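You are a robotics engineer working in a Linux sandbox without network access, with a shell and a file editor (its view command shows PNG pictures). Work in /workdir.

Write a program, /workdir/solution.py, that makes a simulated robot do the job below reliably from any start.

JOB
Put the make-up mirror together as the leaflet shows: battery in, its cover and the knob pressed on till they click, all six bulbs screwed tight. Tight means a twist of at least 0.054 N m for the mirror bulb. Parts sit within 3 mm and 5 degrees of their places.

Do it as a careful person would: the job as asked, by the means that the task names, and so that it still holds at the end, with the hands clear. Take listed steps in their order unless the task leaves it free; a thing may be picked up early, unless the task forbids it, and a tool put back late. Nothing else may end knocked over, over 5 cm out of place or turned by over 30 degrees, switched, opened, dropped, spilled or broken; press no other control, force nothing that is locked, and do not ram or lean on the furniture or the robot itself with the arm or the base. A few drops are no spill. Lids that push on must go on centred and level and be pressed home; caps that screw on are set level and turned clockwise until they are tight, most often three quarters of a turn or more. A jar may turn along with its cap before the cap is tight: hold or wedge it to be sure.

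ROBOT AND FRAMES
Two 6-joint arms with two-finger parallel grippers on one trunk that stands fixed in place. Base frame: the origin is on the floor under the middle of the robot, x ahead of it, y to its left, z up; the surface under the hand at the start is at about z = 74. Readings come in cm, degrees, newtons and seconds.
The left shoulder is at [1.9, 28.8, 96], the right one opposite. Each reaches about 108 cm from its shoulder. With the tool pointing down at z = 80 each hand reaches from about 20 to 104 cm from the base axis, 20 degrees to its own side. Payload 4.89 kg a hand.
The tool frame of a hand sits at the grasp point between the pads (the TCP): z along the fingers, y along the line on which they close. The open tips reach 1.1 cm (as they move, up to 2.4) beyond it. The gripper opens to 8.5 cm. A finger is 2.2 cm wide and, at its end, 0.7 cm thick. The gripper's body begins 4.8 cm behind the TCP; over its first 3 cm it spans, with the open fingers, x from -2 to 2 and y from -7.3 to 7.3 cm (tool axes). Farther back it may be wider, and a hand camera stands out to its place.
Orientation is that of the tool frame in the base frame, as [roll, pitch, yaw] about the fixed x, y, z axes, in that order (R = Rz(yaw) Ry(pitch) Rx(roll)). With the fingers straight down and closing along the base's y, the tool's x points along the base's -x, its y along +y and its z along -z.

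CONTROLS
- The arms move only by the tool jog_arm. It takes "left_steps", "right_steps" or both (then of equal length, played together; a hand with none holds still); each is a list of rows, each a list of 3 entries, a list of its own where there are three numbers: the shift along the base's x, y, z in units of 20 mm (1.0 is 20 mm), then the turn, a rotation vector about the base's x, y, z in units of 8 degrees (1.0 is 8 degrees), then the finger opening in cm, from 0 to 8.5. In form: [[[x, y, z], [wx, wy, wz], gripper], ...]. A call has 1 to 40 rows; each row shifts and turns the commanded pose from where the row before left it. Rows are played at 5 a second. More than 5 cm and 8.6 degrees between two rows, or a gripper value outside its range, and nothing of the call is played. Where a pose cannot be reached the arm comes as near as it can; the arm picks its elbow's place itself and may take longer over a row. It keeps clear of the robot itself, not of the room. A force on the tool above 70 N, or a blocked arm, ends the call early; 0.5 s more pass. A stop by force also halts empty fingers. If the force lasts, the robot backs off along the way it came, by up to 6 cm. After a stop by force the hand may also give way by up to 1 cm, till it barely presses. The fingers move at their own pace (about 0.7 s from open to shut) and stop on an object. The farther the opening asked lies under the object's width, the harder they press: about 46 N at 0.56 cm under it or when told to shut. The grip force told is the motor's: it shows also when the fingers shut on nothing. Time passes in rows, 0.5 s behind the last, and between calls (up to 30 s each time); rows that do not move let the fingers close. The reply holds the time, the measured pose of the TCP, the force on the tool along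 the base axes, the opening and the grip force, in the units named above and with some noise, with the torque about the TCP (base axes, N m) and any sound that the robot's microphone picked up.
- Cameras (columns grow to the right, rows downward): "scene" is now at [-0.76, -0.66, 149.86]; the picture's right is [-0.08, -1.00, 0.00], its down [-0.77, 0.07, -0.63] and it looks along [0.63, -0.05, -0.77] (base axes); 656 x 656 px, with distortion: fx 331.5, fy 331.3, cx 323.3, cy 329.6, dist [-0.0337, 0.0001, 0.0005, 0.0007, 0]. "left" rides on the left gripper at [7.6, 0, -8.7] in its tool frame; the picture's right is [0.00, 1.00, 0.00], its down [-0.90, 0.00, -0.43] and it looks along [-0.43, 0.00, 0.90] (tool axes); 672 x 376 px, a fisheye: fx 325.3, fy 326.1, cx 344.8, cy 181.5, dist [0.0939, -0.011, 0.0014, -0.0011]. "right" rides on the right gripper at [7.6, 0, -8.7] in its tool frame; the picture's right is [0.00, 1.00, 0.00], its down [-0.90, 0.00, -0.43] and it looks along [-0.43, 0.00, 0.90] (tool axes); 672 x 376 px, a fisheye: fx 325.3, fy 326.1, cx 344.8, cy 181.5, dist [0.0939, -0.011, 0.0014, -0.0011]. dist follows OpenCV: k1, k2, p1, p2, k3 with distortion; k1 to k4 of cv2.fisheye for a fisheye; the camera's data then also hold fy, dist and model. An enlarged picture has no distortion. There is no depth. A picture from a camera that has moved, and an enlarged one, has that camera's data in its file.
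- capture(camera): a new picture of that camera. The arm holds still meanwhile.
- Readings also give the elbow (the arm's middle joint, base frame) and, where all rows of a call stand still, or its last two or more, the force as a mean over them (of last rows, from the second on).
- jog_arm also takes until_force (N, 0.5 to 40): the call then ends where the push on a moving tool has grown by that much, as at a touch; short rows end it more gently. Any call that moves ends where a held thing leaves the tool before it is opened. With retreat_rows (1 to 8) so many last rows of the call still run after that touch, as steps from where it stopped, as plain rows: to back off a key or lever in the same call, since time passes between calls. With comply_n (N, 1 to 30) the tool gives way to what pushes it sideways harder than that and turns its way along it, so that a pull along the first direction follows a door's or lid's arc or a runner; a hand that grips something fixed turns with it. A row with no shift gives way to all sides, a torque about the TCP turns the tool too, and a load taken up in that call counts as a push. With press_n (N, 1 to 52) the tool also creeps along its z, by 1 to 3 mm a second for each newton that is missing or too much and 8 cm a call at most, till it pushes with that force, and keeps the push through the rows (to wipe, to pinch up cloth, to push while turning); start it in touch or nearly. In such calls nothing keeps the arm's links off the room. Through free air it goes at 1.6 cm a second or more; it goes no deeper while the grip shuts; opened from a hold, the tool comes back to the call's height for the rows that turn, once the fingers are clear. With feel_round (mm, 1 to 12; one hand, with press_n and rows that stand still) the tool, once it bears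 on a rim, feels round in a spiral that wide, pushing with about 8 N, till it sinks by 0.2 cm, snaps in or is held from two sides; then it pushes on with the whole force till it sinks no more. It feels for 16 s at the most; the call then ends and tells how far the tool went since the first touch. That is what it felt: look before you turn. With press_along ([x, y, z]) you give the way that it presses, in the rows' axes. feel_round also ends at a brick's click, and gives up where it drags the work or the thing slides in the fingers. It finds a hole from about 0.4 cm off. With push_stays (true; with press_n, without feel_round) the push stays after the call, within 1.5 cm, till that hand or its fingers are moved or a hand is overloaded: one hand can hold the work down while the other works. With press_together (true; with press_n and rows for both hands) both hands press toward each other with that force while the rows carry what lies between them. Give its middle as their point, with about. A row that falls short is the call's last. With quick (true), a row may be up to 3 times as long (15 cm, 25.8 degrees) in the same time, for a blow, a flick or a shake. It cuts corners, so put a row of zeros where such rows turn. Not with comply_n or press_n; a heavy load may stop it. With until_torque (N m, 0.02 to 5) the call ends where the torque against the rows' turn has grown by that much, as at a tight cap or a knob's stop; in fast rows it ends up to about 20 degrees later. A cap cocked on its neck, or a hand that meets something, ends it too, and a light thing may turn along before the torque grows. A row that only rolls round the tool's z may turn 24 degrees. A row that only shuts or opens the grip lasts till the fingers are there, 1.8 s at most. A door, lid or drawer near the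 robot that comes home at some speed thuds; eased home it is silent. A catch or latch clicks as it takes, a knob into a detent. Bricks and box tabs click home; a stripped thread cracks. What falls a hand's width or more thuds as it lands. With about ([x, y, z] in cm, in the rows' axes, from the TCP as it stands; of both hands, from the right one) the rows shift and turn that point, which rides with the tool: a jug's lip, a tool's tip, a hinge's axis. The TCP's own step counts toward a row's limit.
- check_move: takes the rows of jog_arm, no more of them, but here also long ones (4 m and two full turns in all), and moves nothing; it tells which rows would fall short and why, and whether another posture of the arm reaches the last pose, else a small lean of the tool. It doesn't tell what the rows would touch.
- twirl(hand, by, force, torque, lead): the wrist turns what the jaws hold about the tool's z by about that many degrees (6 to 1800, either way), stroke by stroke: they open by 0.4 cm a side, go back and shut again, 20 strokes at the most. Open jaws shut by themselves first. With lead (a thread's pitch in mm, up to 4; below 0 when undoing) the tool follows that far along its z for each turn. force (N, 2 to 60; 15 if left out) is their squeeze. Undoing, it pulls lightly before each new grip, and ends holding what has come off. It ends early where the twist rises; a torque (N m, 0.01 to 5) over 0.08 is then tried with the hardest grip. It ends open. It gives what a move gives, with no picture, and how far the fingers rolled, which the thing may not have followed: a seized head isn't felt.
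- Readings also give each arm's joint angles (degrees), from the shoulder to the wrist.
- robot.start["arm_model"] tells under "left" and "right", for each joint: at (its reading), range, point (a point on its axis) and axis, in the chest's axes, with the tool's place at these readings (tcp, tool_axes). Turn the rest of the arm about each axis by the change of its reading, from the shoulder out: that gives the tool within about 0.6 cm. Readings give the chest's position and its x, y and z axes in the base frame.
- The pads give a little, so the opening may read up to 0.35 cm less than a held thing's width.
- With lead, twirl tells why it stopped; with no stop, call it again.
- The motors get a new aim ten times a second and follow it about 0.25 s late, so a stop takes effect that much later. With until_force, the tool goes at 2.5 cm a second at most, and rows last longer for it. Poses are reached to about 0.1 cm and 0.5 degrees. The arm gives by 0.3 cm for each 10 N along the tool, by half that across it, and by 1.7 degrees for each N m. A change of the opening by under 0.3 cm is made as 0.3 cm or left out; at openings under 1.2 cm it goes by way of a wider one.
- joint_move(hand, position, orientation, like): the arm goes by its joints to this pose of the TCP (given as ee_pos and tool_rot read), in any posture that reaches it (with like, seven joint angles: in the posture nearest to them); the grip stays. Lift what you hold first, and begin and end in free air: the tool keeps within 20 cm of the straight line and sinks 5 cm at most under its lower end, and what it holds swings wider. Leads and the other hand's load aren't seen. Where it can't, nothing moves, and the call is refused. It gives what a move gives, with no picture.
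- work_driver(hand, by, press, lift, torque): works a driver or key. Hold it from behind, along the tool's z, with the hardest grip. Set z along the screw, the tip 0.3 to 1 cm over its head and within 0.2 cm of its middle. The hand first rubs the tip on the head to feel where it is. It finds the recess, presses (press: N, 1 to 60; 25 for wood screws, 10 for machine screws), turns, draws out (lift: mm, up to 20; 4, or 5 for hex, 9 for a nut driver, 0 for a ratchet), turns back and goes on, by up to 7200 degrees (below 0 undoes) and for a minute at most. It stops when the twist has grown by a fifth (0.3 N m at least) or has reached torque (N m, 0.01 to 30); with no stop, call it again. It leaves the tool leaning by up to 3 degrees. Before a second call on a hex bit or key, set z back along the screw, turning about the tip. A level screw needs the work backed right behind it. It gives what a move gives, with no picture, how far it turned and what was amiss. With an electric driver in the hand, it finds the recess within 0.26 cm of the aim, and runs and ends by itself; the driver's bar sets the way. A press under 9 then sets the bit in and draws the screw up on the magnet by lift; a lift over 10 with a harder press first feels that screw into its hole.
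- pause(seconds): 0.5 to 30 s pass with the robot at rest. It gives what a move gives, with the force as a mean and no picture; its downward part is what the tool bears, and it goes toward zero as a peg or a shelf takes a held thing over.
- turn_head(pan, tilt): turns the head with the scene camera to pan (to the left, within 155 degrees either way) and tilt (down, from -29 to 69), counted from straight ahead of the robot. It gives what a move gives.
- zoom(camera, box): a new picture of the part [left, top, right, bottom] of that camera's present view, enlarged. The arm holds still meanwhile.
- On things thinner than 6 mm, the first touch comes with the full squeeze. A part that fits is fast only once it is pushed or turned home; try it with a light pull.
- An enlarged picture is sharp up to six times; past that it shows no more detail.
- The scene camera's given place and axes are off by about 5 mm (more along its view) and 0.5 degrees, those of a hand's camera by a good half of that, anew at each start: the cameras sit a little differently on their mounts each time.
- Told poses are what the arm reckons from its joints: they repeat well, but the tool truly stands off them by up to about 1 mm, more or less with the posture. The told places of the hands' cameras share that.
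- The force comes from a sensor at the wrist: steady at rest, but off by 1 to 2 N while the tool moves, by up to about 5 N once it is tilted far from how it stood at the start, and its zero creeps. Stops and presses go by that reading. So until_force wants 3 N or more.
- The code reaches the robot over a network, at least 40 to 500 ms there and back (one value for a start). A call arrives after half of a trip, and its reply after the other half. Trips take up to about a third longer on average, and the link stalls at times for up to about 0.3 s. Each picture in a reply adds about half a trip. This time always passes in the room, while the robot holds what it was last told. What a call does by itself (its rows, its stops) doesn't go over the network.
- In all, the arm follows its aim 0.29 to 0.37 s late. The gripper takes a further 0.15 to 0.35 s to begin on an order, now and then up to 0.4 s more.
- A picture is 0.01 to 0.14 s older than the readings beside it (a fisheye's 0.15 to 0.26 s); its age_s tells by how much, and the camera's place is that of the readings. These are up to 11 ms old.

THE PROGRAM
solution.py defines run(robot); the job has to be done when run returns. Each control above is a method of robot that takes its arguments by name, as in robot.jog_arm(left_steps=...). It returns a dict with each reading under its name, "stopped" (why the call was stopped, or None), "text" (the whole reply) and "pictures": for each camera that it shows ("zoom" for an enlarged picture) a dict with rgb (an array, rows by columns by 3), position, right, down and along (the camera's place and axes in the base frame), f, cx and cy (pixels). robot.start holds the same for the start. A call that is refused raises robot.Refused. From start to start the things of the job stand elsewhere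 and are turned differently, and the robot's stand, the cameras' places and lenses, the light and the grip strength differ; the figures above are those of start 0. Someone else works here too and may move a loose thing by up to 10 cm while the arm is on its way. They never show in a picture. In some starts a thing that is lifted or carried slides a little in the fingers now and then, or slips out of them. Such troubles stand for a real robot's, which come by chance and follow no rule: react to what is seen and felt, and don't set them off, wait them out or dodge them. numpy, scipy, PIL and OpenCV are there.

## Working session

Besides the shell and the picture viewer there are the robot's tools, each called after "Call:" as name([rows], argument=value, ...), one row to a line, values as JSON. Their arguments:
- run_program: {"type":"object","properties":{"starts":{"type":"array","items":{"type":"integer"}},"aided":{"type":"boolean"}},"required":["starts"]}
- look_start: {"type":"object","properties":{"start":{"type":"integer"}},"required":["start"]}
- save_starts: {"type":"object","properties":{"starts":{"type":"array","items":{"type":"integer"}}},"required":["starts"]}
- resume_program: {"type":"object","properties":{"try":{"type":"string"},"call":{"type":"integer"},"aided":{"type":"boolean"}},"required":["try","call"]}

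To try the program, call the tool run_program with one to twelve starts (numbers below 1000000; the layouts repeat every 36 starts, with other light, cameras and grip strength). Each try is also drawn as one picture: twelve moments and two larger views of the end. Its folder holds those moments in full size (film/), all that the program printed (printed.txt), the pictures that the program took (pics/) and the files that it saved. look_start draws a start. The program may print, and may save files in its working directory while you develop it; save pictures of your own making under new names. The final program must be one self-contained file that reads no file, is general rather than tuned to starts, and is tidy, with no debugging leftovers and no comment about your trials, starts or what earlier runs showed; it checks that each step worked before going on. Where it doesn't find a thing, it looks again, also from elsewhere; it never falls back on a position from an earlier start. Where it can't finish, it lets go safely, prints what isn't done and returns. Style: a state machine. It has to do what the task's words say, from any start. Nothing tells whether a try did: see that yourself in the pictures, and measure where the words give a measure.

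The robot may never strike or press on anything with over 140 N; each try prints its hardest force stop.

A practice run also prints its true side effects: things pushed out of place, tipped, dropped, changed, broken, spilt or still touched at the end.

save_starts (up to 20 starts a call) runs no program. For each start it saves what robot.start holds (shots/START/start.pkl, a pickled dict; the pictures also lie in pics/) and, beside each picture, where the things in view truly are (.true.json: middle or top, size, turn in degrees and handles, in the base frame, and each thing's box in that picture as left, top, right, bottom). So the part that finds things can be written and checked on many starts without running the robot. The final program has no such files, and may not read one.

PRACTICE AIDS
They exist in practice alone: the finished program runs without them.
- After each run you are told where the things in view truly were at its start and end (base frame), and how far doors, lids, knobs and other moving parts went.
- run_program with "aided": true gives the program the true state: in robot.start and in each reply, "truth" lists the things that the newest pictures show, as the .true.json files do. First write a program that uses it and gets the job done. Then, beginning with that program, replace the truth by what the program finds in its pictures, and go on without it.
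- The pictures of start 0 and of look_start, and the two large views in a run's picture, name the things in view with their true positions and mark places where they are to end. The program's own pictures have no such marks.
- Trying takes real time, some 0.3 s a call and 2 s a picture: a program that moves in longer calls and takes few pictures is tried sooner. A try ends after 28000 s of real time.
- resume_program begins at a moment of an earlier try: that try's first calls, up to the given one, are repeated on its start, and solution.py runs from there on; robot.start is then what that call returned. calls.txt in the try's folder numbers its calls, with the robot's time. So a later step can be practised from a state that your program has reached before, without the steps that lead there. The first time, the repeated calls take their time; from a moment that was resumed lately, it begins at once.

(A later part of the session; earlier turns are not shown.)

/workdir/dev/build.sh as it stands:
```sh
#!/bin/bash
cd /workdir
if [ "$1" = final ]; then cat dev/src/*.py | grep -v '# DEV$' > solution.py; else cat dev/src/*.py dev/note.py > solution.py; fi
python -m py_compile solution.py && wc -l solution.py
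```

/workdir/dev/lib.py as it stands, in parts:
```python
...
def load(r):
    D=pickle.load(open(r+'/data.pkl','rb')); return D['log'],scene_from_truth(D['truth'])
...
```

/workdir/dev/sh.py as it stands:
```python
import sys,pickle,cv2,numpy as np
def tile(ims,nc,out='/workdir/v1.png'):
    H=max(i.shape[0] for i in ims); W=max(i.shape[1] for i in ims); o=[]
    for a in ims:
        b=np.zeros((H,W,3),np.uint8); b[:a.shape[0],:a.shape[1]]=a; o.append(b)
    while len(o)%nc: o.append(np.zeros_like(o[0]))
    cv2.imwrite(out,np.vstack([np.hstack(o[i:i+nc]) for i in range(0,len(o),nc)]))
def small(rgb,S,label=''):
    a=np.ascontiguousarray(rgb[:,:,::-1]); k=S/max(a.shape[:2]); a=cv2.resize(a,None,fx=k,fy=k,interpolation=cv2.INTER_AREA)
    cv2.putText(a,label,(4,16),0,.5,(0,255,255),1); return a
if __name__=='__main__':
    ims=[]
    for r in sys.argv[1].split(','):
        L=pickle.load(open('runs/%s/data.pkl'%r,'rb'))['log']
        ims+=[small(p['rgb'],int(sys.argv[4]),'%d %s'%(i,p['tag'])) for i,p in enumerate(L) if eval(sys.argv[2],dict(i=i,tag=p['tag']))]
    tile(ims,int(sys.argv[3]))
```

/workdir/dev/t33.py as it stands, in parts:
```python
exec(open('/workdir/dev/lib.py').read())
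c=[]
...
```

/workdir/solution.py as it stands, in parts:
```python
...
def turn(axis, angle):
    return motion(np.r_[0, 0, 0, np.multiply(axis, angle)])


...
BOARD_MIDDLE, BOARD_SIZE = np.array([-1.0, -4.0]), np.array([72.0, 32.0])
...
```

Call:
run_program(starts=[2013,2015,1994,2008,2002,1980,1983,1991,1997,2001,2007,2011])

```text
start 2013: the program ran to its end; ended at 1778 s after 608 calls; force stops 0; side effects: none; picture: runs/040_start2013/film.png
truly, at the start (base frame, cm): mirror battery middle [35.4, 31.1, 75.8], turned -114.0 degrees; mirror frame middle [45.0, 77.5, 78.7], turned -90.0 degrees; battery cover middle [33.2, 16.4, 75.8], turned 37.0 degrees; dimmer knob middle [39.6, 54.8, 75.6], turned -120.0 degrees; mirror bulb middle [49.3, 39.4, 76.5], turned 128.0 degrees; mirror bulb middle [56.4, 26.3, 76.5], turned -87.0 degrees; mirror bulb middle [43.7, 16.3, 75.7], turned 121.0 degrees; mirror bulb middle [60.7, 48.5, 76.5], turned 153.0 degrees; mirror bulb middle [63.0, 25.1, 75.7], turned 91.0 degrees; mirror bulb middle [41.4, 24.9, 76.5], turned 50.0 degrees; mirror foot middle [49.5, 53.0, 77.4], turned -90.0 degrees; mirror parts board middle [45.5, 54.0, 76.0], turned -90.0 degrees; mirror leaflet middle [75.8, 52.0, 87.3], turned -91.0 degrees
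truly, at the end (base frame, cm): mirror frame middle [51.1, 52.3, 91.4], turned -121.0 degrees; battery cover middle [48.5, 58.5, 77.7], turned 59.0 degrees; dimmer knob middle [43.3, 50.0, 77.5], turned -162.0 degrees; mirror bulb middle [52.2, 60.5, 102.6], turned 56.0 degrees; mirror bulb middle [52.4, 60.4, 94.8], turned 56.0 degrees; mirror bulb middle [44.6, 47.3, 87.0], turned -118.0 degrees; mirror bulb middle [44.3, 47.6, 102.6], turned 58.0 degrees; mirror bulb middle [44.4, 47.4, 94.8], turned -120.0 degrees; mirror bulb middle [52.6, 60.3, 87.0], turned -120.0 degrees
stand_bulbs: the bulb lies differently from what was planned for
The mirror is put together.

start 2015: the program ran to its end; ended at 4143 s after 1592 calls; force stops 0; side effects: vanity bulb5 on the floor; picture: runs/040_start2015/film.png
truly, at the start (base frame, cm): mirror battery middle [34.2, 43.8, 75.8], turned -56.0 degrees; mirror frame middle [45.0, 82.5, 78.7], turned -90.0 degrees; battery cover middle [31.1, 29.7, 76.0], turned 10.0 degrees; dimmer knob middle [41.6, 39.0, 75.6], turned 35.0 degrees; mirror bulb middle [35.5, 64.3, 76.5], turned 30.0 degrees; mirror bulb middle [65.5, 22.3, 75.7], turned -41.0 degrees; mirror bulb middle [32.1, 15.9, 75.7], turned 34.0 degrees; mirror bulb middle [62.5, 54.7, 75.7], turned -73.0 degrees; mirror bulb middle [47.4, 24.1, 76.5], turned 138.0 degrees; mirror bulb middle [53.7, 25.5, 76.6], turned -124.0 degrees; mirror foot middle [49.5, 58.0, 77.4], turned -90.0 degrees; mirror parts board middle [45.5, 59.0, 76.0], turned -90.0 degrees; mirror leaflet middle [75.5, 59.0, 87.3], turned -90.0 degrees
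truly, at the end (base frame, cm): mirror frame middle [52.3, 57.0, 91.4], turned -115.0 degrees; battery cover middle [48.6, 63.0, 77.7], turned 66.0 degrees; dimmer knob middle [44.5, 53.9, 77.5], turned 21.0 degrees; mirror bulb middle [52.6, 65.2, 94.9], turned -114.0 degrees; mirror bulb middle [52.6, 65.3, 102.7], turned -114.0 degrees; mirror bulb middle [52.7, 65.2, 87.1], turned -114.0 degrees; mirror bulb middle [46.3, 51.4, 94.9], turned -114.0 degrees; mirror bulb middle [57.5, -22.1, 1.7], turned -30.0 degrees; mirror bulb middle [46.3, 51.4, 87.1], turned -114.0 degrees
stand_bulbs: the bulb is not where it was
screw_bulbs: a bulb was not found
screw_bulbs: a bulb was not found
screw_bulbs: a bulb was not found
screw_bulbs: a bulb was not found
screw_bulbs: a bulb was not found
screw_bulbs: a bulb was not found
screw_bulbs: a bulb was not found
screw_bulbs: a bulb was not found
screw_bulbs: a bulb was not found
screw_bulbs: a bulb was not found
screw_bulbs: a bulb was not found
screw_bulbs: a bulb was not found
screw_bulbs: a bulb was not found
screw_bulbs: a bulb was not found
screw_bulbs: a bulb was not found
screw_bulbs: a bulb was not found
screw_bulbs: a bulb was not found
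screw_bulbs: a bulb was not found
screw_bulbs: a bulb was not found
screw_bulbs: a bulb was not found
screw_bulbs: a bulb was not found
screw_bulbs: a bulb was not found
screw_bulbs: a bulb was not found
screw_bulbs: a bulb was not found
screw_bulbs: a bulb was not found
screw_bulbs: a bulb was not found
screw_bulbs: a bulb was not found
screw_bulbs: a bulb was not found
screw_bulbs: a bulb was not found
Not done: bulb 6

start 1994: the program ran to its end; ended at 884 s after 377 calls; force stops 0; side effects: none; picture: runs/040_start1994/film.png
truly, at the start (base frame, cm): mirror battery middle [38.1, 48.7, 75.8], turned 138.0 degrees; mirror frame middle [45.0, 82.5, 78.7], turned -90.0 degrees; battery cover middle [33.0, 34.4, 76.0], turned 14.0 degrees; dimmer knob middle [37.8, 64.0, 75.6], turned -84.0 degrees; mirror bulb middle [33.7, 57.4, 76.5], turned 118.0 degrees; mirror bulb middle [52.9, 30.2, 76.5], turned 114.0 degrees; mirror bulb middle [40.5, 22.1, 75.7], turned -114.0 degrees; mirror bulb middle [53.0, 39.2, 76.5], turned 67.0 degrees; mirror bulb middle [49.9, 20.3, 75.5], turned -79.0 degrees; mirror bulb middle [72.0, 25.2, 75.7], turned 153.0 degrees
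truly, at the end (base frame, cm): mirror frame middle [56.7, 58.6, 91.4], turned -79.0 degrees; battery cover middle [50.2, 61.5, 77.7], turned 100.0 degrees; dimmer knob middle [52.0, 51.7, 77.5], turned -103.0 degrees; mirror bulb middle [56.1, 27.4, 77.8], turned -4.0 degrees; mirror bulb middle [52.8, 30.9, 76.5], turned 98.0 degrees; mirror bulb middle [54.6, 50.5, 87.1], turned 101.0 degrees; mirror bulb middle [56.0, 42.5, 77.8], turned 113.0 degrees; mirror bulb middle [47.5, 42.4, 77.8], turned -45.0 degrees; mirror bulb middle [52.3, 65.5, 87.1], turned -79.0 degrees; mirror foot middle [53.9, 58.1, 77.4], turned -80.0 degrees; mirror parts board middle [45.5, 59.0, 76.0], turned -90.0 degrees; mirror leaflet middle [75.4, 61.1, 87.3], turned -93.0 degrees
insert_battery: the battery is no longer held
insert_battery: the battery is no longer held
stand_bulbs: the bulb lies differently from what was planned for
screw_bulbs: there is no free way for the left arm
survey: there is no free way for the left arm
survey: there is no free way for the left arm
survey: there is no free way for the left arm
survey: there is no free way for the left arm
survey: there is no free way for the left arm
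survey: there is no free way for the left arm
survey: there is no free way for the left arm
survey: there is no free way for the left arm
survey: there is no free way for the left arm
survey: there is no free way for the left arm
survey: there is no free way for the left arm
survey: there is no free way for the left arm
survey: there is no free way for the left arm
survey: there is no free way for the left arm
survey: there is no free way for the left arm
survey: there is no free way for the left arm
survey: there is no free way for the left arm
survey: there is no free way for the left arm
survey: there is no free way for the left arm
survey: there is no free way for the left arm
survey: there is no free way for the left arm
survey: there is no free way for the left arm
survey: there is no free way for the left arm
survey: there is no free way for the left arm
survey: there is no free way for the left arm
survey: there is no free way for the left arm
finish: there is no free way for the left arm
Not done: bulb 2, bulb 3, bulb 4, bulb 5, bulb 6

start 2008: the program ran to its end; ended at 2051 s after 673 calls; force stops 0; side effects: none; picture: runs/040_start2008/film.png
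truly, at the start (base frame, cm): mirror battery middle [27.4, 2.2, 75.8], turned -168.0 degrees; mirror frame middle [40.0, 42.5, 78.7], turned -90.0 degrees; battery cover middle [27.2, -6.8, 76.0], turned 3.0 degrees; dimmer knob middle [27.0, 9.0, 75.6], turned 163.0 degrees; mirror bulb middle [36.4, -1.8, 76.5], turned 54.0 degrees; mirror bulb middle [36.2, -19.5, 75.7], turned -31.0 degrees; mirror bulb middle [28.0, -18.0, 75.7], turned -145.0 degrees; mirror bulb middle [48.1, 3.1, 76.7], turned -173.0 degrees; mirror bulb middle [53.9, -28.1, 75.7], turned -50.0 degrees; mirror bulb middle [46.7, -8.0, 76.5], turned 173.0 degrees; mirror leaflet middle [70.8, 25.2, 87.3], turned -96.0 degrees; mirror foot middle [44.5, 18.0, 77.4], turned -90.0 degrees; mirror parts board middle [40.5, 19.0, 76.0], turned -90.0 degrees
truly, at the end (base frame, cm): mirror frame middle [51.0, 16.0, 91.4], turned -90.0 degrees; battery cover middle [45.5, 20.0, 77.7], turned 90.0 degrees; dimmer knob middle [45.5, 10.0, 77.5], turned 173.0 degrees; mirror bulb middle [48.0, 23.6, 87.0], turned 92.0 degrees; mirror bulb middle [48.0, 8.4, 87.0], turned -88.0 degrees; mirror bulb middle [47.8, 23.6, 94.8], turned -143.0 degrees; mirror bulb middle [47.6, 8.4, 102.6], turned 90.0 degrees; mirror bulb middle [47.6, 23.6, 102.6], turned 94.0 degrees; mirror bulb middle [47.8, 8.4, 94.8], turned 92.0 degrees
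The mirror is put together.

start 2002: the program ran to its end; ended at 280 s after 119 calls; force stops 0; side effects: none; picture: runs/040_start2002/film.png
truly, at the start (base frame, cm): mirror battery middle [38.3, 39.1, 75.8], turned 88.0 degrees; mirror frame middle [45.0, 82.5, 78.7], turned -90.0 degrees; battery cover middle [60.7, 31.6, 76.0], turned 92.0 degrees; dimmer knob middle [31.5, 52.4, 75.6], turned -47.0 degrees; mirror bulb middle [39.0, 63.9, 76.5], turned 96.0 degrees; mirror bulb middle [54.9, 11.3, 75.7], turned -114.0 degrees; mirror bulb middle [48.0, 31.3, 76.5], turned 21.0 degrees; mirror bulb middle [64.5, 50.6, 75.7], turned 0.0 degrees; mirror bulb middle [45.4, 20.7, 75.7], turned -3.0 degrees; mirror bulb middle [53.5, 31.8, 76.5], turned 119.0 degrees
truly, at the end (base frame, cm): mirror battery middle [46.5, 62.0, 77.6], turned 90.0 degrees; mirror frame middle [45.0, 82.5, 78.7], turned -90.0 degrees; battery cover middle [46.5, 62.0, 77.7], turned 90.0 degrees; dimmer knob middle [46.5, 52.0, 77.5], turned -58.0 degrees; mirror bulb middle [39.7, 64.1, 76.5], turned 20.0 degrees; mirror bulb middle [56.0, 27.5, 77.8], turned -8.0 degrees; mirror bulb middle [47.9, 30.4, 76.5], turned -100.0 degrees; mirror bulb middle [64.5, 50.6, 75.7], turned 0.0 degrees; mirror bulb middle [45.4, 20.7, 75.7], turned -3.0 degrees; mirror bulb middle [54.3, 32.4, 76.5], turned 33.0 degrees
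stand_bulbs: there is no free way for the left arm
stand_bulbs: there is no free way for the left arm
stand_bulbs: there is no free way for the left arm
stand_bulbs: there is no free way for the left arm
stand_bulbs: there is no free way for the left arm
stand_bulbs: there is no free way for the left arm
stand_bulbs: there is no free way for the left arm
stand_bulbs: there is no free way for the left arm
stand_bulbs: there is no free way for the left arm
stand_bulbs: there is no free way for the left arm
stand_bulbs: there is no free way for the left arm
stand_bulbs: there is no free way for the left arm
stand_bulbs: there is no free way for the left arm
stand_bulbs: there is no free way for the left arm
stand_bulbs: there is no free way for the left arm
stand_bulbs: there is no free way for the left arm
stand_bulbs: there is no free way for the left arm
stand_bulbs: there is no free way for the left arm
stand_bulbs: there is no free way for the left arm
stand_bulbs: there is no free way for the left arm
stand_bulbs: there is no free way for the left arm
stand_bulbs: there is no free way for the left arm
stand_bulbs: there is no free way for the left arm
stand_bulbs: there is no free way for the left arm
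stand_bulbs: there is no free way for the left arm
stand_bulbs: there is no free way for the left arm
stand_bulbs: there is no free way for the left arm
stand_bulbs: there is no free way for the left arm
stand_bulbs: there is no free way for the left arm
stand_bulbs: there is no free way for the left arm
Not done: frame, bulb 1, bulb 2, bulb 3, bulb 4, bulb 5, bulb 6

start 1980: the program ran to its end; ended at 1845 s after 609 calls; force stops 0; side effects: none; picture: runs/040_start1980/film.png
truly, at the start (base frame, cm): mirror battery middle [73.4, 12.6, 75.8], turned -20.0 degrees; mirror frame middle [93.7, 23.0, 78.7], turned -135.0 degrees; battery cover middle [54.2, -5.1, 76.0], turned 63.0 degrees; dimmer knob middle [55.9, 8.2, 75.3], turned -31.0 degrees; mirror bulb middle [65.7, -3.1, 76.5], turned 74.0 degrees; mirror bulb middle [43.4, -13.9, 75.7], turned 101.0 degrees; mirror bulb middle [64.8, -18.2, 76.5], turned 159.0 degrees; mirror bulb middle [79.9, -11.0, 76.5], turned -134.0 degrees; mirror bulb middle [70.7, -28.5, 75.5], turned -7.0 degrees; mirror bulb middle [51.7, -28.6, 75.5], turned -32.0 degrees; mirror parts board middle [77.4, 6.0, 76.0], turned -135.0 degrees; mirror foot middle [79.6, 2.5, 77.4], turned -135.0 degrees
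truly, at the end (base frame, cm): mirror frame middle [81.3, 0.6, 91.4], turned -135.0 degrees; battery cover middle [80.2, 7.4, 77.7], turned 45.0 degrees; dimmer knob middle [73.2, 0.3, 77.5], turned -76.0 degrees; mirror bulb middle [73.7, -2.5, 94.8], turned -137.0 degrees; mirror bulb middle [73.8, -2.7, 87.0], turned 41.0 degrees; mirror bulb middle [84.2, 8.4, 102.6], turned -134.0 degrees; mirror bulb middle [73.5, -2.4, 102.6], turned -134.0 degrees; mirror bulb middle [84.5, 8.1, 87.0], turned 53.0 degrees; mirror bulb middle [84.4, 8.3, 94.8], turned -136.0 degrees
insert_battery: the battery is not where it was
The mirror is put together.

start 1983: the program ran to its end; ended at 1707 s after 600 calls; force stops 0; side effects: none; picture: runs/040_start1983/film.png
truly, at the start (base frame, cm): mirror battery middle [70.9, 25.9, 75.8], turned 101.0 degrees; mirror frame middle [97.2, 40.6, 78.7], turned -135.0 degrees; battery cover middle [74.6, -22.8, 75.2], turned 129.0 degrees; dimmer knob middle [77.9, 30.8, 75.6], turned 89.0 degrees; mirror bulb middle [67.9, 12.5, 76.6], turned 153.0 degrees; mirror bulb middle [84.8, -13.8, 75.7], turned -42.0 degrees; mirror bulb middle [56.5, -4.0, 75.7], turned 171.0 degrees; mirror bulb middle [96.1, 19.7, 76.5], turned 80.0 degrees; mirror bulb middle [56.9, 12.4, 76.5], turned 32.0 degrees; mirror bulb middle [55.1, 3.3, 76.5], turned 140.0 degrees; mirror parts board middle [81.0, 23.7, 76.0], turned -135.0 degrees; mirror foot middle [83.1, 20.1, 77.4], turned -135.0 degrees
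truly, at the end (base frame, cm): mirror frame middle [84.9, 18.3, 91.4], turned -135.0 degrees; battery cover middle [83.8, 25.1, 77.7], turned -135.0 degrees; dimmer knob middle [76.7, 18.0, 77.5], turned 74.0 degrees; mirror bulb middle [77.1, 15.3, 102.6], turned 140.0 degrees; mirror bulb middle [88.1, 25.8, 87.0], turned -135.0 degrees; mirror bulb middle [87.8, 26.1, 102.6], turned 46.0 degrees; mirror bulb middle [77.2, 15.2, 94.8], turned -137.0 degrees; mirror bulb middle [77.4, 15.1, 87.0], turned 45.0 degrees; mirror bulb middle [88.0, 25.9, 94.8], turned -140.0 degrees
stand_bulbs: the bulb lies differently from what was planned for
The mirror is put together.

start 1991: the program ran to its end; ended at 1730 s after 597 calls; force stops 0; side effects: none; picture: runs/040_start1991/film.png
truly, at the start (base frame, cm): mirror battery middle [35.5, 55.6, 75.8], turned -134.0 degrees; mirror frame middle [50.0, 77.5, 78.7], turned -90.0 degrees; battery cover middle [38.3, 17.2, 75.9], turned -28.0 degrees; dimmer knob middle [43.6, 52.4, 75.6], turned -132.0 degrees; mirror bulb middle [46.8, 36.6, 76.5], turned 14.0 degrees; mirror bulb middle [46.6, 19.7, 76.5], turned -92.0 degrees; mirror bulb middle [56.5, 22.4, 76.5], turned 141.0 degrees; mirror bulb middle [65.0, 47.7, 76.5], turned -39.0 degrees; mirror bulb middle [56.0, 28.3, 76.5], turned -72.0 degrees; mirror bulb middle [44.0, 27.0, 76.5], turned -108.0 degrees; mirror parts board middle [50.5, 54.0, 76.0], turned -90.0 degrees; mirror foot middle [54.5, 53.0, 77.4], turned -90.0 degrees; mirror leaflet middle [80.6, 54.0, 87.3], turned -88.0 degrees
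truly, at the end (base frame, cm): mirror frame middle [61.2, 53.0, 91.4], turned -90.0 degrees; battery cover middle [55.7, 57.0, 77.7], turned 90.0 degrees; dimmer knob middle [55.7, 47.0, 77.5], turned -141.0 degrees; mirror bulb middle [58.0, 45.4, 94.8], turned -88.0 degrees; mirror bulb middle [58.0, 60.6, 94.8], turned 86.0 degrees; mirror bulb middle [57.8, 60.6, 102.6], turned -152.0 degrees; mirror bulb middle [57.8, 45.4, 102.6], turned 88.0 degrees; mirror bulb middle [58.2, 60.6, 87.0], turned -78.0 degrees; mirror bulb middle [58.2, 45.4, 87.0], turned 89.0 degrees
The mirror is put together.

start 1997: the program ran to its end; ended at 1770 s after 650 calls; force stops 0; side effects: none; picture: runs/040_start1997/film.png
truly, at the start (base frame, cm): mirror battery middle [31.4, 10.0, 75.8], turned -105.0 degrees; mirror frame middle [40.0, 42.5, 78.7], turned -90.0 degrees; battery cover middle [35.2, -7.4, 76.0], turned -159.0 degrees; dimmer knob middle [28.1, 17.6, 75.6], turned -147.0 degrees; mirror bulb middle [41.0, 5.0, 76.5], turned 27.0 degrees; mirror bulb middle [58.9, -7.2, 75.7], turned 45.0 degrees; mirror bulb middle [36.2, -18.9, 75.7], turned -130.0 degrees; mirror bulb middle [54.6, 0.4, 76.5], turned 163.0 degrees; mirror bulb middle [48.9, -19.0, 75.5], turned -66.0 degrees; mirror bulb middle [29.0, -28.3, 75.5], turned 120.0 degrees; mirror leaflet middle [69.2, 28.1, 87.3], turned -87.0 degrees; mirror foot middle [44.5, 18.0, 77.4], turned -90.0 degrees; mirror parts board middle [40.5, 19.0, 76.0], turned -90.0 degrees
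truly, at the end (base frame, cm): mirror frame middle [50.7, 16.0, 91.4], turned -89.0 degrees; battery cover middle [45.2, 19.9, 77.7], turned -89.0 degrees; dimmer knob middle [45.3, 9.9, 77.5], turned -137.0 degrees; mirror bulb middle [47.7, 23.5, 87.0], turned -89.0 degrees; mirror bulb middle [47.8, 8.3, 87.0], turned -91.0 degrees; mirror bulb middle [47.5, 23.5, 94.8], turned 91.0 degrees; mirror bulb middle [47.4, 8.3, 102.6], turned -79.0 degrees; mirror bulb middle [47.3, 23.5, 102.6], turned -95.0 degrees; mirror bulb middle [47.6, 8.3, 94.8], turned -101.0 degrees
The mirror is put together.

start 2001: the program ran to its end; ended at 1624 s after 563 calls; force stops 0; side effects: none; picture: runs/040_start2001/film.png
truly, at the start (base frame, cm): mirror battery middle [70.9, 9.4, 75.8], turned 155.0 degrees; mirror frame middle [100.8, 23.0, 78.7], turned -135.0 degrees; battery cover middle [57.6, -7.4, 76.0], turned -135.0 degrees; dimmer knob middle [54.0, -0.7, 75.3], turned 37.0 degrees; mirror bulb middle [74.2, -7.1, 77.8], turned -135.0 degrees; mirror bulb middle [76.1, -37.7, 75.5], turned 92.0 degrees; mirror bulb middle [60.8, -14.0, 76.5], turned -135.0 degrees; mirror bulb middle [79.9, -25.4, 75.7], turned -75.0 degrees; mirror bulb middle [54.1, -14.5, 76.5], turned 7.0 degrees; mirror bulb middle [56.5, -20.5, 75.7], turned 164.0 degrees
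truly, at the end (base frame, cm): mirror frame middle [88.4, 0.6, 91.4], turned -135.0 degrees; battery cover middle [87.3, 7.4, 77.7], turned -135.0 degrees; dimmer knob middle [80.3, 0.3, 77.5], turned -40.0 degrees; mirror bulb middle [80.9, -2.7, 87.0], turned 45.0 degrees; mirror bulb middle [91.3, 8.4, 102.6], turned -133.0 degrees; mirror bulb middle [80.7, -2.5, 94.8], turned 47.0 degrees; mirror bulb middle [91.6, 8.1, 87.0], turned 44.0 degrees; mirror bulb middle [91.4, 8.3, 94.8], turned -140.0 degrees; mirror bulb middle [80.6, -2.4, 102.6], turned 56.0 degrees
stand_bulbs: the bulb is not where it was
The mirror is put together.

start 2007: the program ran to its end; ended at 1756 s after 592 calls; force stops 0; side effects: none; picture: runs/040_start2007/film.png
truly, at the start (base frame, cm): mirror battery middle [65.7, -4.0, 75.8], turned 111.0 degrees; mirror frame middle [97.2, 19.4, 78.7], turned -135.0 degrees; battery cover middle [44.8, -14.8, 75.8], turned 35.0 degrees; dimmer knob middle [81.8, 21.8, 75.6], turned -148.0 degrees; mirror bulb middle [75.8, 10.1, 76.5], turned 5.0 degrees; mirror bulb middle [80.1, -32.6, 75.5], turned -173.0 degrees; mirror bulb middle [54.9, -17.9, 76.5], turned 168.0 degrees; mirror bulb middle [76.0, -20.6, 76.5], turned -35.0 degrees; mirror bulb middle [58.2, -26.9, 75.7], turned 152.0 degrees; mirror bulb middle [65.2, -32.7, 76.5], turned -15.0 degrees; mirror parts board middle [81.0, 2.5, 76.0], turned -135.0 degrees; mirror foot middle [83.1, -1.1, 77.4], turned -135.0 degrees
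truly, at the end (base frame, cm): mirror frame middle [85.0, -2.8, 91.4], turned -135.0 degrees; battery cover middle [83.8, 3.9, 77.7], turned 45.0 degrees; dimmer knob middle [76.8, -3.2, 77.5], turned -163.0 degrees; mirror bulb middle [77.5, -6.1, 87.0], turned 44.0 degrees; mirror bulb middle [77.3, -5.9, 94.8], turned -138.0 degrees; mirror bulb middle [77.2, -5.8, 102.6], turned -133.0 degrees; mirror bulb middle [88.2, 4.7, 87.0], turned -133.0 degrees; mirror bulb middle [87.9, 5.0, 102.6], turned -133.0 degrees; mirror bulb middle [88.0, 4.8, 94.8], turned 125.0 degrees
The mirror is put together.

start 2011: the program ran to its end; ended at 1775 s after 388 calls; force stops 0; side effects: none; picture: runs/040_start2011/film.png
truly, at the start (base frame, cm): mirror battery middle [83.8, 18.4, 75.8], turned 59.0 degrees; mirror frame middle [107.8, 30.0, 78.7], turned -135.0 degrees; battery cover middle [67.1, -3.9, 76.0], turned -171.0 degrees; dimmer knob middle [75.2, 18.7, 75.6], turned -134.0 degrees; mirror bulb middle [75.3, 2.3, 76.5], turned 129.0 degrees; mirror bulb middle [62.1, 1.6, 76.5], turned -92.0 degrees; mirror bulb middle [71.8, -15.6, 76.5], turned 64.0 degrees; mirror bulb middle [82.3, -8.8, 76.5], turned -62.0 degrees; mirror bulb middle [77.7, -19.3, 76.6], turned -127.0 degrees; mirror bulb middle [90.0, -25.1, 75.7], turned 107.0 degrees; mirror parts board middle [91.6, 13.1, 76.0], turned -135.0 degrees; mirror foot middle [93.7, 9.5, 77.4], turned -135.0 degrees
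truly, at the end (base frame, cm): mirror frame middle [102.5, 28.1, 79.5], turned -134.0 degrees; battery cover middle [94.4, 14.5, 77.7], turned -135.0 degrees; dimmer knob middle [87.4, 7.4, 77.5], turned -150.0 degrees; mirror bulb middle [76.7, -16.6, 77.8], turned 34.0 degrees; mirror bulb middle [70.7, -10.6, 77.8], turned 173.0 degrees; mirror bulb middle [76.0, -5.3, 77.8], turned -95.0 degrees; mirror bulb middle [81.4, 0.0, 77.8], turned 76.0 degrees; mirror bulb middle [87.4, -6.1, 77.8], turned -82.0 degrees; mirror bulb middle [82.0, -11.4, 77.8], turned -76.0 degrees
stand_bulbs: the bulb lies differently from what was planned for
raise_frame: the frame lies differently from what was planned for
raise_frame: the frame cannot be reached
raise_frame: the frame cannot be reached
raise_frame: the frame cannot be reached
raise_frame: the frame cannot be reached
raise_frame: the frame cannot be reached
raise_frame: the frame cannot be reached
raise_frame: the frame cannot be reached
raise_frame: the frame cannot be reached
raise_frame: the frame cannot be reached
raise_frame: the frame cannot be reached
raise_frame: the frame cannot be reached
raise_frame: the frame cannot be reached
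raise_frame: the frame cannot be reached
raise_frame: the frame cannot be reached
raise_frame: the frame cannot be reached
raise_frame: the frame cannot be reached
raise_frame: the frame cannot be reached
raise_frame: the frame cannot be reached
raise_frame: the frame cannot be reached
raise_frame: the frame cannot be reached
raise_frame: the frame cannot be reached
raise_frame: the frame cannot be reached
raise_frame: the frame cannot be reached
raise_frame: the frame cannot be reached
raise_frame: the frame cannot be reached
raise_frame: the frame cannot be reached
raise_frame: the frame cannot be reached
raise_frame: the frame cannot be reached
Not done: frame, bulb 1, bulb 2, bulb 3, bulb 4, bulb 5, bulb 6
```

```bash
cd /workdir && dev/build.sh && echo "MOST_SETBACKS = 6" >> solution.py && cat > /tmp/t9.py <<'EOF'
exec(open('/workdir/dev/lib.py').read())
import json
rows=[]
for n in range(36):
    T={}; B=[]
    for f in glob.glob('/workdir/shots/%d/**/*.true.json'%n,recursive=True):
        j=json.load(open(f)); j=j if isinstance(j,list) else j.get('things',j)
        for t in j:
            T[t['name']]=t
            if t['name']=='mirror bulb' and all(np.linalg.norm(np.subtract(t['centre'],b['centre']))>1 for b in B): B.append(t)
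    fr=T.get('mirror frame'); bo=T.get('mirror parts board'); key=[k for k in (bo or fr) if 'turn' in k or 'yaw' in k][0]
    yaw=(bo or fr)[key]; R=turn(Z,yaw)[:2,:2]
    o=np.array(bo['centre'][:2])-R@BOARD_MIDDLE if bo else np.array(fr['centre'][:2])-R@(-24.5,-4.5)
    for b in B:
        p=R.T@(np.array(b['centre'][:2])-o); d=(BOARD_SIZE/2-np.abs(p-BOARD_MIDDLE)).min()
        if -1<d<3: rows.append((round(d,1),n,p.round(1),b['centre'][2],b.get('tilt')))
for r in sorted(rows,key=lambda r:r[0]): print(*r)
EOF
python /tmp/t9.py
```

```text
2413 solution.py
-1.0 13 [21.7 13. ] 75.7 91
-1.0 15 [15.3 13. ] 75.7 92
-1.0 28 [ 36.  -16.5] 75.7 91
-0.9 3 [35.9 -1.7] 75.7 92
-0.9 5 [35.9  6.3] 75.7 91
-0.9 9 [35.9 -4.6] 75.7 92
-0.9 14 [35.9 -9. ] 75.7 91
-0.8 16 [35.8 -0.8] 75.7 92
-0.8 27 [35.8  0.7] 75.7 92
-0.8 34 [34.4 12.8] 75.7 92
-0.7 24 [-4.  12.7] 76.0 103
-0.5 19 [  8.4 -20.5] 76.5 88
0.0 21 [ 35. -11.] 76.5 90
0.0 27 [35.   9.7] 76.5 90
0.1 8 [34.9  4.3] 76.5 90
0.1 10 [  2.7 -19.9] 76.5 90
0.2 30 [-7.7 11.8] 76.5 90
0.4 25 [ 3.9 11.6] 76.5 90
0.5 2 [ 34.5 -12.6] 76.5 90
0.5 13 [ 34.5 -11.4] 76.5 90
0.5 34 [27.6 11.5] 76.5 90
0.7 1 [16.4 11.3] 76.5 90
0.7 18 [34.3  5.5] 76.5 90
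0.7 26 [26.2 11.3] 76.5 90
0.8 2 [ 8.8 11.2] 76.5 93
0.8 33 [ 4.5 11.2] 76.5 90
0.9 19 [34.1 -0.4] 76.5 90
1.0 25 [29.7 11. ] 76.5 92
1.0 29 [24.2 11. ] 76.5 90
1.1 26 [11.2 10.9] 76.5 90
1.1 29 [ 9.8 10.9] 76.5 90
1.1 35 [33.9 -2.1] 76.5 90
1.2 18 [-2.5 10.8] 76.5 90
1.2 24 [  0.8 -18.8] 76.5 90
1.3 7 [19.8 10.7] 76.5 90
1.3 25 [33.7 -8.2] 76.5 92
1.4 4 [23.7 10.6] 76.3 69
1.5 2 [33.5 10.5] 76.5 90
1.5 11 [ 5.3 10.5] 76.5 90
1.6 19 [-6.  10.4] 76.5 90
1.6 30 [33.4  9.3] 76.5 90
1.7 10 [21.9 10.3] 76.5 90
1.7 11 [33.3 -7.9] 76.5 90
1.7 18 [33.3 -2.8] 76.5 90
1.8 31 [33.2  2.3] 76.5 90
1.9 10 [28.1 10.1] 76.5 90
1.9 17 [17.6 10.1] 76.5 90
1.9 24 [33.1 -6.9] 76.5 90
2.1 23 [32.9  4. ] 76.5 90
2.2 0 [9.3 9.8] 76.5 90
2.2 1 [32.8  8.7] 76.5 90
2.2 6 [  8.  -17.8] 76.5 90
2.2 9 [-9.   9.8] 76.5 90
2.5 3 [-8.8  9.5] 76.5 90
2.5 35 [32.5  4.2] 76.6 96
2.7 2 [25.   9.3] 76.5 90
2.9 31 [31.6  9.1] 76.6 97
```

Call:
run_program(starts=[2002,1994,2011], aided=true)

```text
start 2002: the program ran to its end; ended at 1825 s after 656 calls; force stops 0; side effects: none; picture: runs/041_start2002/film.png
truly, at the start (base frame, cm): mirror battery middle [38.3, 39.1, 75.8], turned 88.0 degrees; mirror frame middle [45.0, 82.5, 78.7], turned -90.0 degrees; battery cover middle [60.7, 31.6, 76.0], turned 92.0 degrees; dimmer knob middle [31.5, 52.4, 75.6], turned -47.0 degrees; mirror bulb middle [39.0, 63.9, 76.5], turned 96.0 degrees; mirror bulb middle [54.9, 11.3, 75.7], turned -114.0 degrees; mirror bulb middle [48.0, 31.3, 76.5], turned 21.0 degrees; mirror bulb middle [64.5, 50.6, 75.7], turned 0.0 degrees; mirror bulb middle [45.4, 20.7, 75.7], turned -3.0 degrees; mirror bulb middle [53.5, 31.8, 76.5], turned 119.0 degrees
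truly, at the end (base frame, cm): mirror frame middle [51.9, 57.0, 91.4], turned -114.0 degrees; battery cover middle [48.4, 62.9, 77.7], turned 66.0 degrees; dimmer knob middle [44.4, 53.8, 77.5], turned -81.0 degrees; mirror bulb middle [45.7, 51.5, 102.6], turned 61.0 degrees; mirror bulb middle [46.1, 51.3, 87.0], turned -112.0 degrees; mirror bulb middle [51.9, 65.4, 102.6], turned 74.0 degrees; mirror bulb middle [45.9, 51.4, 94.8], turned 65.0 degrees; mirror bulb middle [52.2, 65.2, 87.0], turned -111.0 degrees; mirror bulb middle [52.1, 65.3, 94.8], turned 27.0 degrees
stand_bulbs: the bulb lies differently: the fingers met something
The mirror is put together.

start 1994: the program ran to its end; ended at 1810 s after 657 calls; force stops 0; side effects: none; picture: runs/041_start1994/film.png
truly, at the start (base frame, cm): mirror battery middle [38.1, 48.7, 75.8], turned 138.0 degrees; mirror frame middle [45.0, 82.5, 78.7], turned -90.0 degrees; battery cover middle [33.0, 34.4, 76.0], turned 14.0 degrees; dimmer knob middle [37.8, 64.0, 75.6], turned -84.0 degrees; mirror bulb middle [33.7, 57.4, 76.5], turned 118.0 degrees; mirror bulb middle [52.9, 30.2, 76.5], turned 114.0 degrees; mirror bulb middle [40.5, 22.1, 75.7], turned -114.0 degrees; mirror bulb middle [53.0, 39.2, 76.5], turned 67.0 degrees; mirror bulb middle [49.9, 20.3, 75.5], turned -79.0 degrees; mirror bulb middle [72.0, 25.2, 75.7], turned 153.0 degrees
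truly, at the end (base frame, cm): mirror frame middle [51.7, 56.3, 91.4], turned -114.0 degrees; battery cover middle [48.3, 62.2, 77.7], turned 66.0 degrees; dimmer knob middle [44.3, 53.1, 77.5], turned -137.0 degrees; mirror bulb middle [52.0, 64.5, 87.0], turned -87.0 degrees; mirror bulb middle [51.8, 64.6, 94.8], turned -106.0 degrees; mirror bulb middle [45.9, 50.5, 87.0], turned -112.0 degrees; mirror bulb middle [45.6, 50.7, 102.6], turned -112.0 degrees; mirror bulb middle [51.7, 64.6, 102.6], turned 67.0 degrees; mirror bulb middle [45.8, 50.6, 94.8], turned 73.0 degrees
stand_bulbs: the bulb lies differently from what was planned for
The mirror is put together.

start 2011: the program ran to its end; ended at 822 s after 291 calls; force stops 0; side effects: none; picture: runs/041_start2011/film.png
truly, at the start (base frame, cm): mirror battery middle [83.8, 18.4, 75.8], turned 59.0 degrees; mirror frame middle [107.8, 30.0, 78.7], turned -135.0 degrees; battery cover middle [67.1, -3.9, 76.0], turned -171.0 degrees; dimmer knob middle [75.2, 18.7, 75.6], turned -134.0 degrees; mirror bulb middle [75.3, 2.3, 76.5], turned 129.0 degrees; mirror bulb middle [62.1, 1.6, 76.5], turned -92.0 degrees; mirror bulb middle [71.8, -15.6, 76.5], turned 64.0 degrees; mirror bulb middle [82.3, -8.8, 76.5], turned -62.0 degrees; mirror bulb middle [77.7, -19.3, 76.6], turned -127.0 degrees; mirror bulb middle [90.0, -25.1, 75.7], turned 107.0 degrees; mirror parts board middle [91.6, 13.1, 76.0], turned -135.0 degrees; mirror foot middle [93.7, 9.5, 77.4], turned -135.0 degrees
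truly, at the end (base frame, cm): mirror frame middle [102.5, 28.1, 79.5], turned -135.0 degrees; battery cover middle [94.4, 14.5, 77.7], turned -135.0 degrees; dimmer knob middle [87.4, 7.4, 77.5], turned -148.0 degrees; mirror bulb middle [76.1, -5.3, 77.8], turned 21.0 degrees; mirror bulb middle [70.6, -10.6, 77.8], turned 152.0 degrees; mirror bulb middle [76.8, -16.7, 77.8], turned -75.0 degrees; mirror bulb middle [81.4, 0.0, 77.8], turned 73.0 degrees; mirror bulb middle [87.3, -6.1, 77.8], turned -84.0 degrees; mirror bulb middle [82.0, -11.3, 77.8], turned -76.0 degrees
stand_bulbs: the bulb lies differently from what was planned for
raise_frame: the frame lies differently from what was planned for
raise_frame: the frame cannot be reached
raise_frame: the frame cannot be reached
raise_frame: the frame cannot be reached
raise_frame: the frame cannot be reached
Not done: frame, bulb 1, bulb 2, bulb 3, bulb 4, bulb 5, bulb 6
```

```bash
cd /workdir && tail -8 runs/040_start1994/calls.txt; tail -8 runs/040_start2002/calls.txt; cat > solution.py <<'EOF'
def run(robot):
    r = robot.pause(seconds=0.5)
    print(r['left_joint angles'], r['right_joint angles'], r['left_opening'], r['left_ft_force'])
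EOF
grep -v "TEXT" runs/041_start2011/notes.txt | grep -n "frame" | tail -22 | cut -c1-210
```

```text
370 873.3 s jog_arm
371 874.4 s jog_arm
372 875.7 s jog_arm
373 876.9 s jog_arm
374 878.2 s jog_arm
375 879.3 s jog_arm
376 881.6 s jog_arm
377 883.6 s jog_arm
112 233.0 s jog_arm
113 236.3 s jog_arm
114 238.5 s jog_arm
115 240.8 s jog_arm
116 240.9 s zoom
117 248.7 s jog_arm
118 277.9 s jog_arm
119 279.7 s jog_arm
127:609 c254 take frame left 2.30 1.75 1.00 -20.00 None
128:625 c258 again frame 0.78 [-0.05 0.06 0.00 0.00 0.00 0.10] |fra err [-0.07 0.03 -0.00] tilt 0/0 #56
129:633 c261 gripped frame 3.97 46.60 [0.70 -2.00 0.60]
130:635 c263 held frame 0.78 0.78 [-0.03 0.08 -0.02 -0.04 0.05 0.12] [-0.03 0.08 -0.01 -0.04 0.01 0.12] |fra err [-0.03 -0.02 -0.09] tilt 0/0 |fra err [-0.03 -0.02 -0.09] tilt 0/0 #57
131:640 c265 held frame 0.83 0.83 [0.01 -0.01 -0.01 0.01 0.03 -0.03] [0.02 -0.01 -0.02 0.01 0.10 -0.04] |fra err [-0.05 0.05 0.02] tilt 0/0 |fra err [-0.05 0.05 0.02] tilt 0/0 #58
135:652 c271 take frame left 5.97 4.02 1.00 -20.00 seat
136:656 c274 again frame 0.79 [0.09 0.01 -0.12 -1.69 2.91 0.25] |fra err [-0.08 0.04 -0.07] tilt 3/3 #59
137:656 c274 SETBACK raise_frame the frame lies differently from what was planned for
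139:663 c277 SETBACK raise_frame the frame cannot be reached
142:696 c279 find again frame 0.80 |fra err [-0.06 0.09 -0.09] tilt 3/3 #62
144:703 c281 SETBACK raise_frame the frame cannot be reached
147:736 c283 find again frame 0.81 |fra err [-0.07 0.10 -0.09] tilt 3/3 #65
149:743 c285 SETBACK raise_frame the frame cannot be reached
152:777 c287 find again frame 0.81 |fra err [-0.03 0.13 -0.07] tilt 3/3 #68
154:784 c289 SETBACK raise_frame the frame cannot be reached
```

Call:
resume_program(try="040_start1994", call=377)

```text
start 1994: the program ran to its end; ended at 885 s after 1 calls; force stops 0; side effects: none; picture: runs/042_start1994/film.png
truly, at the start (base frame, cm): mirror battery middle [38.1, 48.7, 75.8], turned 138.0 degrees; mirror frame middle [45.0, 82.5, 78.7], turned -90.0 degrees; battery cover middle [33.0, 34.4, 76.0], turned 14.0 degrees; dimmer knob middle [37.8, 64.0, 75.6], turned -84.0 degrees; mirror bulb middle [33.7, 57.4, 76.5], turned 118.0 degrees; mirror bulb middle [52.9, 30.2, 76.5], turned 114.0 degrees; mirror bulb middle [40.5, 22.1, 75.7], turned -114.0 degrees; mirror bulb middle [53.0, 39.2, 76.5], turned 67.0 degrees; mirror bulb middle [49.9, 20.3, 75.5], turned -79.0 degrees; mirror bulb middle [72.0, 25.2, 75.7], turned 153.0 degrees
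truly, at the end (base frame, cm): mirror battery middle [50.3, 61.5, 77.6], turned 100.0 degrees; mirror frame middle [56.7, 58.6, 91.4], turned -79.0 degrees; battery cover middle [50.2, 61.5, 77.7], turned 100.0 degrees; dimmer knob middle [52.0, 51.7, 77.5], turned -103.0 degrees; mirror bulb middle [56.1, 27.4, 77.8], turned -4.0 degrees; mirror bulb middle [52.8, 30.9, 76.5], turned 98.0 degrees; mirror bulb middle [54.6, 50.5, 87.1], turned 101.0 degrees; mirror bulb middle [56.0, 42.5, 77.8], turned 113.0 degrees; mirror bulb middle [47.5, 42.4, 77.8], turned -45.0 degrees; mirror bulb middle [52.3, 65.5, 87.1], turned -79.0 degrees; mirror foot middle [53.9, 58.1, 77.4], turned -80.0 degrees; mirror parts board middle [45.5, 59.0, 76.0], turned -90.0 degrees; mirror leaflet middle [75.4, 61.1, 87.3], turned -93.0 degrees
[-47.5, 19.5, 0.0, 157.1, 87.4, -53.1, -89.5] [-20.0, -23.9, 0.0, 81.9, 63.7, 89.9, -20.3] 4.52 [6.0, 2.5, 1.0]
```

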